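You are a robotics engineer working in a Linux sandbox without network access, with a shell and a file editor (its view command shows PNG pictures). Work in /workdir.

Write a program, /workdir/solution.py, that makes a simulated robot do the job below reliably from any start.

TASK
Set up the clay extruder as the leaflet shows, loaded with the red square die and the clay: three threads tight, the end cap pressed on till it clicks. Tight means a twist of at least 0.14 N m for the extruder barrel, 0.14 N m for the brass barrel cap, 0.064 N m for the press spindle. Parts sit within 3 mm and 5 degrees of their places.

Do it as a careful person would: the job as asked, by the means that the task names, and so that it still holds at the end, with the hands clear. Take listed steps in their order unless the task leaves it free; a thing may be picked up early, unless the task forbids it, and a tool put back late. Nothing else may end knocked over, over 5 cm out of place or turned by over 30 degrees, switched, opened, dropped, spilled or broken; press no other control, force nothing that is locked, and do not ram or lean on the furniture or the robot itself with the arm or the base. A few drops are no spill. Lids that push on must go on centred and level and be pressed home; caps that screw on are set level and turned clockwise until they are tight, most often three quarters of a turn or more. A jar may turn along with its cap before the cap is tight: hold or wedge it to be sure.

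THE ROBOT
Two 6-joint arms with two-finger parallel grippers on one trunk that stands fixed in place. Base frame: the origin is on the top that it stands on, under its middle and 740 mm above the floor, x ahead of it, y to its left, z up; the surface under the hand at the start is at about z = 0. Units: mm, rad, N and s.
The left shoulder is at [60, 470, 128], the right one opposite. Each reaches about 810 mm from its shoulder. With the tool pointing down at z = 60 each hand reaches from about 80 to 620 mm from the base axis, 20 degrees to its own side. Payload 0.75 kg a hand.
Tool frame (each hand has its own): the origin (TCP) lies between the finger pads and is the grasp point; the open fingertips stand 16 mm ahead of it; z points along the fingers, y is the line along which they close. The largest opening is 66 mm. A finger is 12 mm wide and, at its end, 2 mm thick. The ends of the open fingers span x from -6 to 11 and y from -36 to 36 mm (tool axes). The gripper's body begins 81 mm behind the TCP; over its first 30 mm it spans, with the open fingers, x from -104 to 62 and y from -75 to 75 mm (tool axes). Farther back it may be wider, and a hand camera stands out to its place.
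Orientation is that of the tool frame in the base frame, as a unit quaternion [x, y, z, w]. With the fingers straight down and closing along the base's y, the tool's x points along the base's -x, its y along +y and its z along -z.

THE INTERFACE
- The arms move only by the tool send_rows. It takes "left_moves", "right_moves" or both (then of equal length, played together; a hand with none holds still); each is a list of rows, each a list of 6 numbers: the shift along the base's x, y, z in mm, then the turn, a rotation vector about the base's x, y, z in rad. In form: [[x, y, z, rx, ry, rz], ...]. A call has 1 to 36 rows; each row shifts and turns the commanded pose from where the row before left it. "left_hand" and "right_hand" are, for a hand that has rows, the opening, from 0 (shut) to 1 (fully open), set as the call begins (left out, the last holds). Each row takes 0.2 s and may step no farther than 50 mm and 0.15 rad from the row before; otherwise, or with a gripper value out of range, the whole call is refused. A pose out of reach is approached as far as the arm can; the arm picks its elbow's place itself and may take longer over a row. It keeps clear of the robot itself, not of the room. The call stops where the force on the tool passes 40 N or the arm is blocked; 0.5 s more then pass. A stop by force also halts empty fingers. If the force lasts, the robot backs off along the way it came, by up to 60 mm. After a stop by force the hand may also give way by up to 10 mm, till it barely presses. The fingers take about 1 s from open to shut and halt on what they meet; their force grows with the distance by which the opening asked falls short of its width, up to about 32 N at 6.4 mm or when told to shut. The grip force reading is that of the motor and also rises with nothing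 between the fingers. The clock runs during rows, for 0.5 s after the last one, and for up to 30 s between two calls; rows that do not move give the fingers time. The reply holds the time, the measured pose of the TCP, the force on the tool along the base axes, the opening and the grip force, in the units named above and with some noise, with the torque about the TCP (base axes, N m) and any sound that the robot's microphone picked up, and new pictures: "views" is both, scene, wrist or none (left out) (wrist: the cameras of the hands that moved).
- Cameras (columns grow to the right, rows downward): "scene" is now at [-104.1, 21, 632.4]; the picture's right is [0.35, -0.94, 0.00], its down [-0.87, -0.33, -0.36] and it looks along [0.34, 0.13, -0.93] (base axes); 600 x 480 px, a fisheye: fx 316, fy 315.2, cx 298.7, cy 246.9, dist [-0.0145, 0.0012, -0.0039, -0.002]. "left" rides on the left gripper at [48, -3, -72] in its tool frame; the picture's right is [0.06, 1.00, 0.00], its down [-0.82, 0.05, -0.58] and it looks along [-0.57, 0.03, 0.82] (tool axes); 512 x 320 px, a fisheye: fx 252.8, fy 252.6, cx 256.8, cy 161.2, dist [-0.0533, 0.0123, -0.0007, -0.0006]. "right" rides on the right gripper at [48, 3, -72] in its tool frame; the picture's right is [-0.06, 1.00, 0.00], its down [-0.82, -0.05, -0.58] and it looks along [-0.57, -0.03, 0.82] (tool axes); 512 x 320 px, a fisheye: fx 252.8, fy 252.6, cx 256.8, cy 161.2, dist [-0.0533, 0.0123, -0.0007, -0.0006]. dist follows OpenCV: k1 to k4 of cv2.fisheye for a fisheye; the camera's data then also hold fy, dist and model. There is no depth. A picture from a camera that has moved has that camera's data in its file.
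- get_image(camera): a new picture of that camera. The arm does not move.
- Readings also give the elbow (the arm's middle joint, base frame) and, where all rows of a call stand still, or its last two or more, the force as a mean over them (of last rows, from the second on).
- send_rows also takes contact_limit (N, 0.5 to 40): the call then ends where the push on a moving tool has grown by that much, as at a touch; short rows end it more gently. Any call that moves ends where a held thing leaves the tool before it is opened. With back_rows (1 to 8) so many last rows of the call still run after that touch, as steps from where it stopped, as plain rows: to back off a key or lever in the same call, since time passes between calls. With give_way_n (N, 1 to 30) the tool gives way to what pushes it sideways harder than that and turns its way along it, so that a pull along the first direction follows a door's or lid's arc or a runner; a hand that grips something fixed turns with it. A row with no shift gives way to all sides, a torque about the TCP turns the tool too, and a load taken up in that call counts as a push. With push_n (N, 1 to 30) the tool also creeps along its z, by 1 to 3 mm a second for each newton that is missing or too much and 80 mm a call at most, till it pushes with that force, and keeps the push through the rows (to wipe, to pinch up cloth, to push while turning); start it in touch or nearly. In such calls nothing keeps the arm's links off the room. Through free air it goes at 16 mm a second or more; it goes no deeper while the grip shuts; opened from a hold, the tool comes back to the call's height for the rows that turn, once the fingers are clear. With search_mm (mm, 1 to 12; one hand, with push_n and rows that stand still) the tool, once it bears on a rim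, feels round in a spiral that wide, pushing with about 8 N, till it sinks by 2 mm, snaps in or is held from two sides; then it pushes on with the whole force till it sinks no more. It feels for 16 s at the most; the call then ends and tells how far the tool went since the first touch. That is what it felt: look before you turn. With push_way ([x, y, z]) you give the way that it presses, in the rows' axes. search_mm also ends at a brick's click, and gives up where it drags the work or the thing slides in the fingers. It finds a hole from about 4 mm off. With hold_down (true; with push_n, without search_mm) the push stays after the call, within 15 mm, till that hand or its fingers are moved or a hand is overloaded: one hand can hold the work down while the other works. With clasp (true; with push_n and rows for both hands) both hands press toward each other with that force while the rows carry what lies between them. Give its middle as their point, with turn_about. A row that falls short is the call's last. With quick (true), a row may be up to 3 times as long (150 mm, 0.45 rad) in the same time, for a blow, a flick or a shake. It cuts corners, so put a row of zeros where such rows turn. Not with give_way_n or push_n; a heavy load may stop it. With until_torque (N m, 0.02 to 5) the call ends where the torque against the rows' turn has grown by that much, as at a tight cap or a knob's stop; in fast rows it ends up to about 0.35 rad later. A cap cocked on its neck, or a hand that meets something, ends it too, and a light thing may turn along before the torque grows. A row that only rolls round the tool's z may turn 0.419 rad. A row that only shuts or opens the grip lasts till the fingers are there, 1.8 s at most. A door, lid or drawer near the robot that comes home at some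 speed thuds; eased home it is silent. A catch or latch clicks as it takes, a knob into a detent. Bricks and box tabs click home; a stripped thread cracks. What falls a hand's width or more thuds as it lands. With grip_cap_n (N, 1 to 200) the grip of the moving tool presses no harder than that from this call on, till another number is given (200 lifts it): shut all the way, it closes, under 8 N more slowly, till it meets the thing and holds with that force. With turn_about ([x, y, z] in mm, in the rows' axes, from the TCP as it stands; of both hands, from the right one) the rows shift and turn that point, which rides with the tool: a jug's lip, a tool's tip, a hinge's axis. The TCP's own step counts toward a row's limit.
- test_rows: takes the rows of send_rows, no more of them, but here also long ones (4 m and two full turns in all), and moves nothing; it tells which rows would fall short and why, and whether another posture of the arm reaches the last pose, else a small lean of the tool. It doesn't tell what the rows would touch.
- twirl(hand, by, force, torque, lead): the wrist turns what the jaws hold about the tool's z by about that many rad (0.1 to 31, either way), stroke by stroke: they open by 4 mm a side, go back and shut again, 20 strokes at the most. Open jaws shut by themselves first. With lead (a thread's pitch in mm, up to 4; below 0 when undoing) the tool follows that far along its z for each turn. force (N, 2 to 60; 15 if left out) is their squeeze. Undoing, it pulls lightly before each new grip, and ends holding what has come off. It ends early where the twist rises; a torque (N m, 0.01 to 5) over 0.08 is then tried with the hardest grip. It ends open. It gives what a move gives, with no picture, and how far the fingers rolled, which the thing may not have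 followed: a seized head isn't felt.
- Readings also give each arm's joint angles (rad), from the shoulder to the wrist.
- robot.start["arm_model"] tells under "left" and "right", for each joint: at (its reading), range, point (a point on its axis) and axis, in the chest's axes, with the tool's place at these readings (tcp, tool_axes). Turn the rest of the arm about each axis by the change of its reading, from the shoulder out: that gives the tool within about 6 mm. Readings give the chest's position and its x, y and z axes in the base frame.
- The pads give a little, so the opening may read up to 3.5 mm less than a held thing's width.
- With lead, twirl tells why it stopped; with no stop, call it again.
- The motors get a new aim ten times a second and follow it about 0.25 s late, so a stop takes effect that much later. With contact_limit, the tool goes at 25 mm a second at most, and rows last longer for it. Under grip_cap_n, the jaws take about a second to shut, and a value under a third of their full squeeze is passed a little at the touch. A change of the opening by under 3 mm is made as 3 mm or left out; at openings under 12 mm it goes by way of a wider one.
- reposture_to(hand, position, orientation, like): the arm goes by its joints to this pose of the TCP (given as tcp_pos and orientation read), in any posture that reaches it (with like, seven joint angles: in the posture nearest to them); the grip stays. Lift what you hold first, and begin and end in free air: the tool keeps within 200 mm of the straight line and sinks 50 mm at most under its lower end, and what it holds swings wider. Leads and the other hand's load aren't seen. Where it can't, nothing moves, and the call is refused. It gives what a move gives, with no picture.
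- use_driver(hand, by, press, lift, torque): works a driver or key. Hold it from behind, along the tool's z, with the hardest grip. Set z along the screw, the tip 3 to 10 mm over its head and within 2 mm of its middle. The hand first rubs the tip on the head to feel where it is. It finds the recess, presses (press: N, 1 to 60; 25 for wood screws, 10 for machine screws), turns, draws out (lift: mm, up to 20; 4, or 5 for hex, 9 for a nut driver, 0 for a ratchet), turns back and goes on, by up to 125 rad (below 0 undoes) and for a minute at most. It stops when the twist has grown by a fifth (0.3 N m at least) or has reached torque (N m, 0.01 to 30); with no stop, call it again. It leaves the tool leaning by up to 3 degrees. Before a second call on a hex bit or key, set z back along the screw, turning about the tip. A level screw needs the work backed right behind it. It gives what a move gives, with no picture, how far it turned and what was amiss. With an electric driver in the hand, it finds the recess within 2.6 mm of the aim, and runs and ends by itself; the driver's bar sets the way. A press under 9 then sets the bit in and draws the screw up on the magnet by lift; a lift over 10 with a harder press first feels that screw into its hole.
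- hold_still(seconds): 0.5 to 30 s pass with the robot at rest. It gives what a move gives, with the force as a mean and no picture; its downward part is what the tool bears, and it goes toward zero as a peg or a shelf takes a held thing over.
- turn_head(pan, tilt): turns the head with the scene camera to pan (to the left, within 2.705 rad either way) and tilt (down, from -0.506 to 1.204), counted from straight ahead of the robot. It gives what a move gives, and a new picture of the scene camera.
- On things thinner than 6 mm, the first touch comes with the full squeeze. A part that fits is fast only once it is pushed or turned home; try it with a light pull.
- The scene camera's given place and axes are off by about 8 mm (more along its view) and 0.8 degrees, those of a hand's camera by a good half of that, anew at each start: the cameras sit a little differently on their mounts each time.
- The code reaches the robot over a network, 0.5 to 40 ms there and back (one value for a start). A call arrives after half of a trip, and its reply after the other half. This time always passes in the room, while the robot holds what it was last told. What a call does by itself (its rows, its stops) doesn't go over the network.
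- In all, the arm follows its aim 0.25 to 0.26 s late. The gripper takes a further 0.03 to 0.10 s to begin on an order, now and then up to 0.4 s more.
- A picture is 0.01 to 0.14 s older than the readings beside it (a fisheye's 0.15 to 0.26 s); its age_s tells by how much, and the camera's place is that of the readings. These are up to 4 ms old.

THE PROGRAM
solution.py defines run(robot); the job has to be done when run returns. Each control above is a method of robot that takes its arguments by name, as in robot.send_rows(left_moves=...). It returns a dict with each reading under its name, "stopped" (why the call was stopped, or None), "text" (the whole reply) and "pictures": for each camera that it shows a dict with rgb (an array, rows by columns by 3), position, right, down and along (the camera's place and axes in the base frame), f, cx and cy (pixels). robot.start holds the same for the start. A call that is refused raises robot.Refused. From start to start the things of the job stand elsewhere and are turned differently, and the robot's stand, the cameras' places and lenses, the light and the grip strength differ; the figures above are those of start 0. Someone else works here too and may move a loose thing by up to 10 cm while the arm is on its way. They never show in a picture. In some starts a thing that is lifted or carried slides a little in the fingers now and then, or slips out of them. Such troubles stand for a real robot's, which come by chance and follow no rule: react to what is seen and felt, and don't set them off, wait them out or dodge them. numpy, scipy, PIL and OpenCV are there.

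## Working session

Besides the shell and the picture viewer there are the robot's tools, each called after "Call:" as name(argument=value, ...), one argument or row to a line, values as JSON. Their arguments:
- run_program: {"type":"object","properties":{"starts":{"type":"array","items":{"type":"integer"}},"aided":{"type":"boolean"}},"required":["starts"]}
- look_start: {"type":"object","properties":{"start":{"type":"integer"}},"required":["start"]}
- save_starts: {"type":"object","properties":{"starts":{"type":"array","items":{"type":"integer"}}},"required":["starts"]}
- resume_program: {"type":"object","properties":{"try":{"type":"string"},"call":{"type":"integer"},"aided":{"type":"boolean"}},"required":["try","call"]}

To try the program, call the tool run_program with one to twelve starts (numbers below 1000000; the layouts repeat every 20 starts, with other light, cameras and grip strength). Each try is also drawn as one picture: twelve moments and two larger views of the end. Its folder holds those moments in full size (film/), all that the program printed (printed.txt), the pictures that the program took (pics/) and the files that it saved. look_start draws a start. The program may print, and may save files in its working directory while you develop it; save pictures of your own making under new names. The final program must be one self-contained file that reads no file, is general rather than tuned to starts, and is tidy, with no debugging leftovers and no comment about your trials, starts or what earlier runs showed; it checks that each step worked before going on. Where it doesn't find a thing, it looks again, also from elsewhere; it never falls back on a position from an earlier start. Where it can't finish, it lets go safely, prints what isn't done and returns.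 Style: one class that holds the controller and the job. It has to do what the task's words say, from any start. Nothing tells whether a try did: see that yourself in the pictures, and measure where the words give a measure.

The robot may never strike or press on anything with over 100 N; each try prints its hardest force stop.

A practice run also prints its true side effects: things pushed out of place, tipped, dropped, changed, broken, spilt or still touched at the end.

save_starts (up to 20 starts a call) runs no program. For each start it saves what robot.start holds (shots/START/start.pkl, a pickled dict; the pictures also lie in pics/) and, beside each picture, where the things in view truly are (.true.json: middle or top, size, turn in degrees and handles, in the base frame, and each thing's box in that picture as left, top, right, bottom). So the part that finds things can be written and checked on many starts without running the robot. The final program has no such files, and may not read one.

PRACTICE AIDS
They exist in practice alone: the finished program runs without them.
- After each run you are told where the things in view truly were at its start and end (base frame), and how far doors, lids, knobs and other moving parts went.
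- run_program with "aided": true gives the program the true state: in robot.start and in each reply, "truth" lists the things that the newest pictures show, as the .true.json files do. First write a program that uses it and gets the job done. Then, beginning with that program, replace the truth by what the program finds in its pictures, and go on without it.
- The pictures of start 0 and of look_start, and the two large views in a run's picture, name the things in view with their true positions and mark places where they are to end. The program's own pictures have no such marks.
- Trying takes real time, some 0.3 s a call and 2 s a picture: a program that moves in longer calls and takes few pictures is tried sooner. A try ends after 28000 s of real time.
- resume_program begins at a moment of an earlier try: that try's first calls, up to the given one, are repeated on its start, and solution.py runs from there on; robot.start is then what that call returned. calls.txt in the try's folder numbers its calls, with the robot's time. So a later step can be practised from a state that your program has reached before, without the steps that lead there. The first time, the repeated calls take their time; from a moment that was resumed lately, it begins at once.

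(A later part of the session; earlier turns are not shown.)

```bash
cd /workdir/work && n=$(grep "DROP wheel" ../runs/050_start288/log.txt | sed -E 's/\[([0-9]+)\].*/\1/'); ./lg 050_start288 $n 14; for s in 285 288; do echo == $s; P="INSPECT tray|DROP|EXAM" ./lg 050_start$s 0 40 | cut -c1-80; done; python3 -c "
import cv2,glob
import numpy as np
f=sorted(glob.glob('/workdir/runs/050_start288/pics/*_scene.png'),key=lambda s:int(s.split('/')[-1].split('_')[0]))[-5]; im=cv2.imread(f); print(f); cv2.imwrite('a.png',cv2.resize(im[100:400,100:500],None,fx=2.2,fy=2.2,interpolation=cv2.INTER_CUBIC))"
```

```text
 725 DROP wheel at 155 -57 170 
 728 dropped on purpose < adv deliver bring carry hover travel glide
 739 UPSET wheel None truth 143 -55 29 111 90 -4 62 
 788 the wheel is not where it seemed to be < adv identify identify
 795 UPSET wheel 162 -55 7 0 14 truth 143 -55 29 111 90 -4 62 
 925 the wheel is not seen on the extruder < adv inspect
 997 UPSET wheel -45 -427 7 0 2 truth 143 -55 29 111 90 -4 62 
 999 EXAM wheel -45 -445 40 16 0 truth 143 -55 29 111 90 -4 62 
 999 the wheel cannot be gripped where it stands < adv pick take take choose
 1008 UPSET wheel -47 -427 7 0 0 truth 143 -55 29 111 90 -4 62 
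== 285
 79 EXAM tray 402 191 9 0 64 truth 414 173 9 -25 0 0 18 
 96 DROP tray at 355 126 91 
 109 EXAM tray 355 149 9 0 16 truth 366 132 9 -74 0 0 18 
 161 INSPECT tray -0 1 -0 -0 0 0 truth 320 -70 17 90 0 8 26
 177 DROP die at 188 44 42 
 189 EXAM die 176 49 9 0 4 truth 188 33 9 102 0 0 18 
 297 DROP barrel at 403 -65 107 
 331 EXAM barrel 425 -98 32 99 -33 truth 438 -114 30 -80 99 -9 69 
 359 EXAM barrel 128 -273 44 0 0 truth 140 -290 44 59 0 0 88 
 453 DROP clay at 313 39 140 
 466 EXAM clay 263 57 17 90 -22 truth 275 41 18 -112 90 -7 43 
 491 EXAM clay 123 61 25 0 0 truth 133 44 26 146 176 0 53 
 547 DROP piston at 250 -258 58 
 561 EXAM piston 250 -257 16 0 0 truth 262 -274 16 37 0 0 32 
 608 DROP cap at 257 -103 159 
 622 EXAM cap 235 -286 18 180 -135 truth 248 -303 18 5 180 0 36 
 650 EXAM cap 122 -259 23 121 167 truth 134 -276 23 -77 121 -22 67 
 678 EXAM cap 136 55 18 0 0 truth 148 38 18 -150 0 0 36 
 781 DROP spindle at 312 -119 187 
 805 EXAM spindle 197 -319 10 84 -86 truth 212 -344 10 -169 83 -8 29 
 823 EXAM spindle 198 -326 9 84 103 truth 212 -344 10 -169 83 -8 29 
 1012 DROP wheel at 333 -282 131 
 1026 EXAM wheel 333 -281 7 0 -4 truth 346 -299 7 -139 0 0 14 
 1076 DROP end cap at 294 112 50 
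 1089 EXAM end cap 295 113 7 0 0 truth 307 95 8 178 0 0 15 
== 288
 55 DROP tray at 266 223 30 
 68 EXAM tray 264 224 9 0 -95 truth 254 220 9 -6 0 0 18 
 100 INSPECT tray 0 -1 -0 -0 -0 0 truth 220 79 17 90 0 8 26
 116 DROP die at 225 134 97 
 152 EXAM die 197 298 9 0 1 truth 188 295 9 108 0 0 18 
 198 DROP barrel at 323 418 33 
 211 EXAM barrel 324 418 44 0 0 truth 317 415 44 -175 0 0 88 
 305 DROP clay at 150 112 109 
 318 EXAM clay 100 114 17 90 3 truth 89 114 18 -88 90 -1 37 
 343 EXAM clay 302 235 25 0 0 truth 291 233 25 -39 180 0 50 
 396 DROP piston at 156 169 81 
 409 EXAM piston 172 177 16 0 0 truth 161 176 16 173 0 0 32 
 459 DROP cap at 340 -107 43 
 471 EXAM cap 338 -106 18 0 0 truth 325 -109 18 134 0 0 36 
 577 DROP spindle at 224 -34 180 
 601 EXAM spindle 224 -34 44 0 -5 truth 211 -37 45 -90 0 0 89 
 725 DROP wheel at 155 -57 170 
 999 EXAM wheel -45 -445 40 16 0 truth 143 -55 29 111 90 -4 62 
/workdir/runs/050_start288/pics/1801_scene.png
```

View /workdir/work/a.png

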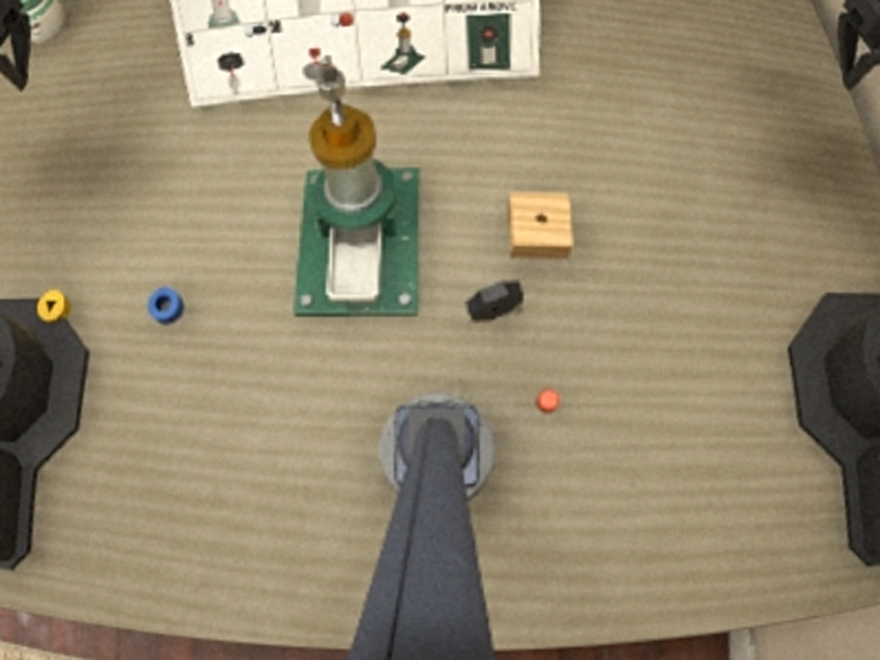

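```bash
cd /workdir/work && ls && wc -l src/*.py && cat src/90_job.py
```

```text
V.pkl
V2.pkl
V3.pkl
__pycache__
a.jpg
a.png
b.png
ba.py
ba2.py
bestfit.py
build.sh
cam.py
col.py
core.py
dev.py
devsol.sh
drops.py
dropsol.sh
e1.py
e10.py
e11.py
e12.py
e13.py
e14.py
e15.py
e16.py
e17.py
e18.py
e19.py
e2.py
e20.py
e21.py
e22.py
e23.py
e24.py
e3.py
e4.py
e5.py
e6.py
e7.py
e8.py
e9.py
ed.py
fallback.py
final.sh
final_v1.py
final_v2.py
final_v3.py
fing.py
fing2.py
fr.py
hex.pkl
insp.py
job.py
job_old.py
job_old2.py
kin.py
kin2.py
lag.py
lf.py
lg
lib0.py
m.py
m2.py
m3.py
m4.py
mkset.py
mont.py
mounts.pkl
moved.txt
off.py
perchsol.sh
r0.txt
r1.txt
refine.py
s0.txt
s1.txt
s2.txt
s3.txt
sag.py
sb
sc0.png
sc1.png
sc2.png
sc3.png
sc4.png
sd
selfc.py
set.pkl
show.sh
show2.py
show_fit.py
sm
src
src_old1
src_old10
src_old11
src_old12
src_old2
src_old3
src_old4
src_old5
src_old6
src_old7
src_old8
src_old9
st_first.py
st_grip.py
st_lower.py
stand.py
t1.py
t1.txt
t2.py
t2.txt
t_306.py
t_306b.py
t_bar.py
t_blk.py
t_col.py
t_colour.py
t_det.py
t_fit.py
t_fit2.py
t_fp.py
t_fp2.py
t_hex.py
t_lie.py
t_moved.py
t_one.py
t_perch.py
t_plan.py
t_rec.py
t_ref.py
t_right.py
t_survey.py
t_travel.py
t_wall.py
t_way.py
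t_way2.py
t_x.py
tight.py
top.py
truth.json
tune2.py
tune3.py
w1.txt
   103 src/00_geometry.py
   137 src/10_shapes.py
   208 src/20_things.py
   228 src/30_vision.py
   123 src/40_arm.py
   299 src/50_motion.py
   322 src/60_seeing.py
   297 src/70_handling.py
   209 src/80_fitting.py
   143 src/90_job.py
  2069 total
    # -------- the job

    def free_hand(self, arm, keep):
        """After a setback: leaves a part that is in, opens an empty hand, and keeps a held part or sets it aside."""
        name = arm.held
        self.relax(arm)
        if name is not None:
            at, seat = self.held_at(arm), resting(name)
            if name in self.wound or (self.is_down(arm, seat) and not STEPS[name].pitch):
                return self.let_go(arm, standing(*seat[:2, 3], at[2, 3], yaw_of(at)))
            if self.opening(arm) > arm.width - 6:
                self.withdraw(arm)
                return None if keep else self.set_aside(arm)
            self.upset.add(name)
            self.moved.discard(name)
            self.dropped.add(name)
            if norm(at[:2, 3]) < 60:
                self.suppose_on_extruder(name, yaw_of(at))
            elif name == 'spindle':
                self.suppose_in_block()
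        arm.held = None
        self.set_fingers(arm, self.opening(arm) + 10)

    def put_down(self, arm):
        """Lowers a part that is still held straight onto what is under it, and lets go."""
        if arm.held is not None:
            path = self.postures(arm, pose(np.outer(-np.arange(0, 300, 3), UP)) @ self.tool(arm))
            gaps = self.clearance(arm, path, self.opening(arm), self.obstacles(arm), self.load(arm))
            self.follow(arm, path[np.cumprod(within_range(path) & (gaps > 0)) > 0])
            self.let_go(arm, self.held_at(arm))

    def withdraw(self, arm):
        """Takes a held part back out of the extruder."""
        at, entry = self.held_at(arm), entering(arm.held)
        if norm(at[:2, 3]) < 100 and at[2, 3] < entry[2, 3] + 5 * (arm.held == 'tray'):
            self.glide(arm, self.line(arm, self.stand @ pose((entry - at)[:3, 3]) @ at @ inv(arm.grip), 4))

    def take_stock(self, keep):
        """Frees the hands and finds out how everything stands."""
        for arm in self.arms:
            self.free_hand(arm, keep)
        if any(arm.held for arm in self.arms):
            return
        for arm in self.arms:
            self.park(arm)
        self.survey()
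        for arm in self.arms:
            if not arm.calibrated:
                self.calibrate(arm)
        self.search()
        for name in [name for name in ORDER if self.mounted(name)]:
            self.inspect(self.nearest_arm(), name)

    def nearest_arm(self):
        return min(self.arms, key=lambda arm: norm(arm.shoulder - self.stand[:3, 3]))

    def in_the_way(self, name):
        """A part to set aside first: one in the tray's lane, or this one if no hand can fit it from where it is."""
        if name == 'tray':
            for other in ORDER:
                if other in self.places and other not in ('tray', 'spindle'):
                    if room([(TRAY_LANE, self.stand)], self.places[other][:3, 3] + UP) < breadth(other):
                        return other
        limit = 100 if name in self.moved or name not in self.loose() else 5 if upright(self.places[name]) else 8
        return name if self.plan(name, self.arms).cost >= limit else None

    def deliver(self, arm):
        """Fits the held part, or sets it aside if the hand cannot fit it as it holds it."""
        yaw = None if arm.held in self.upset else self.bring(arm)
        if yaw is None:
            self.set_aside(arm)
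        else:
            self.install(arm, yaw)

    def advance(self, name):
        """Does what comes next for a part."""
        arm = next((arm for arm in self.arms if arm.held == name), None)
        if arm is not None:
            self.deliver(arm)
        elif name not in self.places:
            self.suppose_on_extruder(name)
            self.inspect(self.nearest_arm(), name)
        elif self.mounted(name):
            arm = self.take(name, False)
            self.install(arm, self.nearest_yaw(name, yaw_of(self.held_at(arm))))
        else:
            if name in self.upset and name in self.loose():
                self.identify(name)
            other = self.in_the_way(name)
            arm = self.pick(other or name, not other)
            if other:
                self.set_aside(arm)
                self.moved.add(other)
            else:
                self.deliver(arm)

    def fit_part(self, name):
        """Tells whether the part got fitted. After each setback stock is taken anew."""
        for attempt in range(20):
            try:
                if not self.informed:
                    self.take_stock(keep=attempt % 3 != 2 and name in [arm.held for arm in self.arms])
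                    self.informed = True
                if name not in self.fitted:
                    self.advance(name)
            except self.setbacks as setback:
                self.setback(setback)
                self.informed = False
            if name in self.fitted:
                return True
        return False

    def tidy(self):
        """Puts back the other dies if a falling part has pushed them away."""
        self.take_stock(keep=False)
        for name in BYSTANDERS:
            if name in self.places and 35 < norm((self.places[name] - self.first_places[name])[:2, 3]) < 250:
                self.set_aside(self.pick(name, False))

    def persist(self, action):
        for _ in range(3):
            try:
                return action()
            except self.setbacks as setback:
                self.setback(setback)

    def setback(self, setback):
        print(f'Setback: {setback}.')

    def run(self):
        done = all(self.fit_part(name) for name in ORDER)
        if self.dropped:
            self.persist(self.tidy)
        for arm in self.arms:
            self.persist(lambda: self.free_hand(arm, keep=False))
            self.persist(lambda: self.put_down(arm))
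            self.persist(lambda: self.park(arm))
        print('The extruder is set up.' if done else
              'Not done: ' + ', '.join(name for name in ORDER if name not in self.fitted) + '.')


def run(robot):
    ExtruderJob(robot).run()
```

```bash
cd /workdir/work && cat src/80_fitting.py
```

```text
    # -------- fitting

    def held_at(self, arm):
        """The held part's pose in the stand's axes."""
        return inv(self.stand) @ self.tool(arm) @ arm.grip

    def holding_at(self, arm, places, yaws):
        """The postures that give the held part these places and turns in the stand's axes."""
        return self.postures(arm, self.stand @ pose(places, about(2, yaws)) @ inv(arm.grip))

    def descend(self, arm, goal, first, last, rub=False):
        """Tells the soft arm to take the held part from one height to another over a pose in the stand's axes.

        What stops the part is pressed gently by that, and with rub the hand then goes round in a small circle.
        """
        places = np.outer(np.r_[first, np.linspace(first, last, 2 + int(abs(first - last) / 1.5))], UP)
        if rub:
            places = np.vstack([places, np.c_[ngon(10, 2.5), np.full(10, last)], last * UP])
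        self.follow(arm, self.postures(arm, self.stand @ pose(places - goal[2, 3] * UP) @ goal @ inv(arm.grip)))
        return self.held_at(arm)[2, 3]

    def pass_rim(self, arm, goal, rim, turns):
        """Feels for the way past an edge, a little aside and at last turned if need be. Tells whether it found one."""
        tries = [pose(offset) @ goal for offset in PECKS] + [goal @ standing(yaw=turn) for turn in turns]
        return any(self.descend(arm, tried, rim + 2.5, rim - 4, trial > 0) < max(rim - 2, goal[2, 3] + 1.3)
                   for trial, tried in enumerate(tries))

    def lower(self, arm, goal, rims):
        """Sets the held part down at a pose in the stand's axes, past the edges at these heights.

        Tells whether it got there. A thread may stay on its edge, since it drops in as it is turned.
        """
        rest = goal[2, 3]
        if rims:
            over = self.stand @ raised(goal, rims[0] + 2.5 - rest) @ inv(arm.grip)
            self.glide(arm, self.line(arm, over, 2))
            self.settle(arm, over, arm.grip[:3, 3])
        for rim in [rim for rim in rims if rim > rest + 1.5]:
            if not self.pass_rim(arm, goal, rim, () if rim == rims[0] else (0.25, -0.25, 0.5)) and rim > rest + 4:
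                return False
        for rub in (False, True):
            if self.descend(arm, goal, self.held_at(arm)[2, 3], rest - 4, rub) < rest + 3:
                break
        if rims and rims[0] < rest + 10:
            self.check_grip(arm)
        return self.is_down(arm, goal)

    def is_down(self, arm, goal):
        """Tells whether the held part is at a pose in the stand's axes, so that it may be let go."""
        at, play = self.held_at(arm), 2 if arm.held == 'spindle' else 8
        level = at[:3, 2] @ goal[:3, 2] > np.cos(0.15)
        return level and norm((at - goal)[:2, 3]) < play and at[2, 3] < goal[2, 3] + 3.3

    def slide(self, arm, yaw):
        """Slides the held tray into the stand's tunnel as far as the back wall. Tells whether it got there."""
        start, seat = self.held_at(arm)[0, 3], resting('tray')[:3, 3]
        if start < seat[0] - 30:
            front = (inv(self.held_at(arm)) @ pose(self.held_at(arm)[:3, 3] + (65, 0, 0)))[:3, 3]
            mouth = self.stand @ standing(seat[0] - 64, 0, seat[2] + 4, yaw) @ inv(arm.grip)
            self.glide(arm, self.line(arm, mouth, 4))
            self.settle(arm, mouth, apply(arm.grip, front))
            start = self.held_at(arm)[0, 3]
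        for end in (max(start, seat[0] - 46), seat[0] + 2.5):
            places = np.linspace((start, 0, seat[2] + 4), (end, 0, seat[2] + 3), 2 + int((end - start) / 3))
            self.follow(arm, self.holding_at(arm, places, yaw))
            start = self.held_at(arm)[0, 3]
            if start < end - 7:
                return False
        self.follow(arm, self.holding_at(arm, np.linspace(places[-1], seat + (2, 0, -3), 4), yaw))
        return True

    def strokes(self, arm, name, tool, yaws):
        """How far clockwise a hand can follow a part from each turn; tool is its pose at the turn 0."""
        turns = np.linspace(TURN, 0, 72, endpoint=False)
        joints = self.postures(arm, self.stand @ pose(turn=about(2, turns)) @ tool)
        fine = within_range(joints, 0.1)
        fine[fine] = self.clearance(arm, joints[fine], STEPS[name].width + 14, self.obstacles(arm, ('stand',))) > 10
        firsts = np.round(-np.asarray(yaws) / TURN * 72).astype(int)
        return np.maximum(np.cumprod(fine[(firsts[:, None] + np.arange(72)) % 72], 1).sum(1) - 1, 0) * TURN / 72

    def regrip(self, arm, height):
        """Opens the fingers, swings back round the part and grips it anew. Gives its turn and the next stroke."""
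        name, step = arm.held, STEPS[arm.held]
        self.relax(arm)
        self.set_fingers(arm, step.width + 14)
        yaws, holds = self.seat_yaws(name), [grasp_of(step, 0, tilt) for tilt in TILTS]
        strokes = np.array([self.strokes(arm, name, raised(hold, height), yaws) for hold in holds])
        best = np.argmax(strokes.max(1) - 0.7 * tilt_cost(np.array(TILTS)))
        yaw, stroke, arm.grip = yaws[strokes[best].argmax()], strokes[best].max(), inv(holds[best])
        back = self.holding_at(arm, height * UP, yaw - np.linspace(stroke, 0, 2 + int(stroke / 0.17)))
        back = back[abs(back - self.posture(arm)).sum(1).argmin():]
        self.glide(arm, np.vstack([self.line(arm, self.tool(arm, back[0]), 6), back]))
        self.settle(arm, self.tool(arm, back[-1]), tolerance=1.2)
        self.close_on(arm, name, step.width)
        return yaw, stroke

    def screw(self, arm, yaw):
        """Turns the held part clockwise, stroke by stroke, until it is tight.

        Where the thread's end is due or a twist has been felt, it goes in small steps, till the twist has
        grown well beyond what is needed.
        """
        name, step, small = arm.held, STEPS[arm.held], 0.08
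        length = (step.rest - step.seat) / step.pitch * TURN
        stroke = self.strokes(arm, name, resting(name) @ inv(arm.grip), [yaw])[0]
        turned, wary_till, felt = self.wound.get(name, 0.0), 0.0, [FREE_TWIST] * 3

        def height(angle):
            return step.rest - step.pitch * np.minimum(angle, length) / TURN

        while turned < length + 1.5 * TURN:
            self.wound[name] = min(turned, length - 1.2)
            if stroke < small / 2:
                yaw, stroke = self.regrip(arm, height(turned))
            wary = turned < wary_till or turned > length - 1.2
            reach = min(stroke, small if wary else min(length - turned - 1.1, 1.5))
            turns = np.linspace(0, reach, 2 + int(reach / 0.085))[1:]
            path = self.holding_at(arm, np.outer(height(turned + turns) - 4 * (turned < 1), UP), yaw - turns)
            if self.follow(arm, path, **({} if wary else {'until_torque': 0.2})):
                turned += max(wrap(yaw - yaw_of(self.held_at(arm))), small)
                stroke, wary_till = 0.0, turned + 0.6
                continue
            yaw, stroke, turned = yaw - reach, stroke - reach, turned + reach
            felt.append(self.reply[arm.name + '_wrist_torque'][2])
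            excess = np.array(felt[-5:]) - np.percentile(felt, 40) - step.twist_needed
            self.trace(arm, name, turned, felt, excess)
            if wary and (excess[-1] > 0.17 or (excess > 0.06).sum() >= 3):
                return
        raise RuntimeError(f'the {name} does not get tight')

    def press(self, arm):
        """Presses the held end cap down, harder and harder, till its click is heard."""
        posture = self.posture(arm)
        for force in (10, 14, 18, 23, 28):
            self.follow(arm, [posture], ease=4, push=force)
            if arm.held in self.fastened:
                return
        raise RuntimeError('the end cap does not click')

    def shows_colour(self, view, name):
        """Tells the tray, or a die or clay that was lost, by its colour from its empty seat, whose edges look alike."""
        if name != 'tray' and not (name in self.upset and name in ('die', 'clay')):
            return True
        top = lattice((-55, -45, -35, 35, 45, 55), (-12, 0, 12)) if name == 'tray' else ngon(12, 12.5)
        points = apply(inv(self.stand) @ self.places[name], np.c_[top, np.full(len(top), KINDS[name].height)])
        camera = inv(self.stand) @ view.camera(view.eye.state)
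        pixels, free = project(view, apply(inv(camera), points))[None], ~hidden(self.stack(), points, camera[:3, 3])
        if name == 'tray':
            return (read_at(likeness(view, KINDS['stand']), pixels)[0, free] > 0.3).sum() < 0.2 * free.sum()
        return (read_at(likeness(view, KINDS[name]), pixels)[0, free] > 0.1).sum() > 0.7 * free.sum()

    def suppose_on_extruder(self, name, yaw=0.0):
        """Notes a lost part as having fallen into its place, which is then looked at."""
        height = STEPS[name].rest if name in FASTENED else STEPS[name].seat
        self.places[name] = self.stand @ standing(*resting(name)[:2, 3], height, self.nearest_yaw(name, yaw))

    def sight_hexagon(self, arm):
        """Measures the turn of the spindle on the extruder from several sides, since its hexagon is small."""
        seen = [self.places['spindle']]
        for view in self.look_round(arm, [apply(seen[0], 72 * UP)], (110, 125, 140, 160), 4):
            if self.sight_stand(view) and self.measure(view, 'spindle', on_extruder('spindle')):
                seen.append(self.places['spindle'])
        yaws = np.array([yaw_of(where) for where in seen])
        apart = wrap(6 * (yaws - yaws[:, None])) / 6
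        middlemost = abs(apart).sum(1).argmin()
        self.places['spindle'] = seen[middlemost] @ standing(yaw=np.median(apart[middlemost]))
        self.trace3(arm, yaws)

    def inspect(self, arm, name):
        """Looks at how a part sits on the extruder, from elsewhere too if need be, and notes it as fitted if it is."""
        supposed, points = self.places[name], outline(KINDS[name].solids, UP, 6)[0]
        points = apply(supposed, points[points[:, 2] > KINDS[name].height - 2.5])
        looks = (self.look_round(some, points, (130, 170, 220, 280), 3) for some in (arm, self.other(arm)))
        for view in chain.from_iterable(looks):
            self.sight_stand(view)
            if name == 'die':
                self.find_lean(view, name, LEANS_ON_NECK, on_extruder(name))
            if self.measure(view, name, on_extruder(name)) and self.mounted(name) and self.shows_colour(view, name):
                break
            self.places[name] = supposed
        else:
            self.forget(name)
            raise RuntimeError(f'the {name} is not seen on the extruder')
        if name == 'spindle' and name in self.fastened:
            self.sight_hexagon(view.eye)
        seen = inv(self.stand) @ self.places[name]
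        yaw = self.nearest_yaw(name, yaw_of(seen))
        seat = standing(*resting(name)[:2, 3], STEPS[name].seat, yaw)
        off = untwist(inv(seat) @ seen)
        self.trace2(arm, name, off)
        askew = off[2] > 5 or name in ('tray', 'die') and (abs(off) > (1.8, 1.8, 4.0, 0.06, 0.06, 0.05)).any()
        if not askew and (name in self.fastened or name not in FASTENED):
            self.fitted[name] = seen if name == 'tray' else seat @ standing(yaw=off[5])
            del self.places[name]

    def install(self, arm, yaw):
        """Fits the held part, which is at its entry or already on the extruder, lets go and looks at it."""
        name, step = arm.held, STEPS[arm.held]
        if name not in self.wound:
            if not (self.slide(arm, yaw) if name == 'tray' else self.lower(arm, resting(name, yaw), step.rims)):
                raise RuntimeError(f'the {name} does not go in')
        if step.pitch:
            self.screw(arm, yaw)
            self.fastened.add(name)
        if name == 'end cap':
            self.press(arm)
        self.let_go(arm, standing(*resting(name)[:2, 3], step.seat, yaw_of(self.held_at(arm))))
        self.inspect(arm, name)
```

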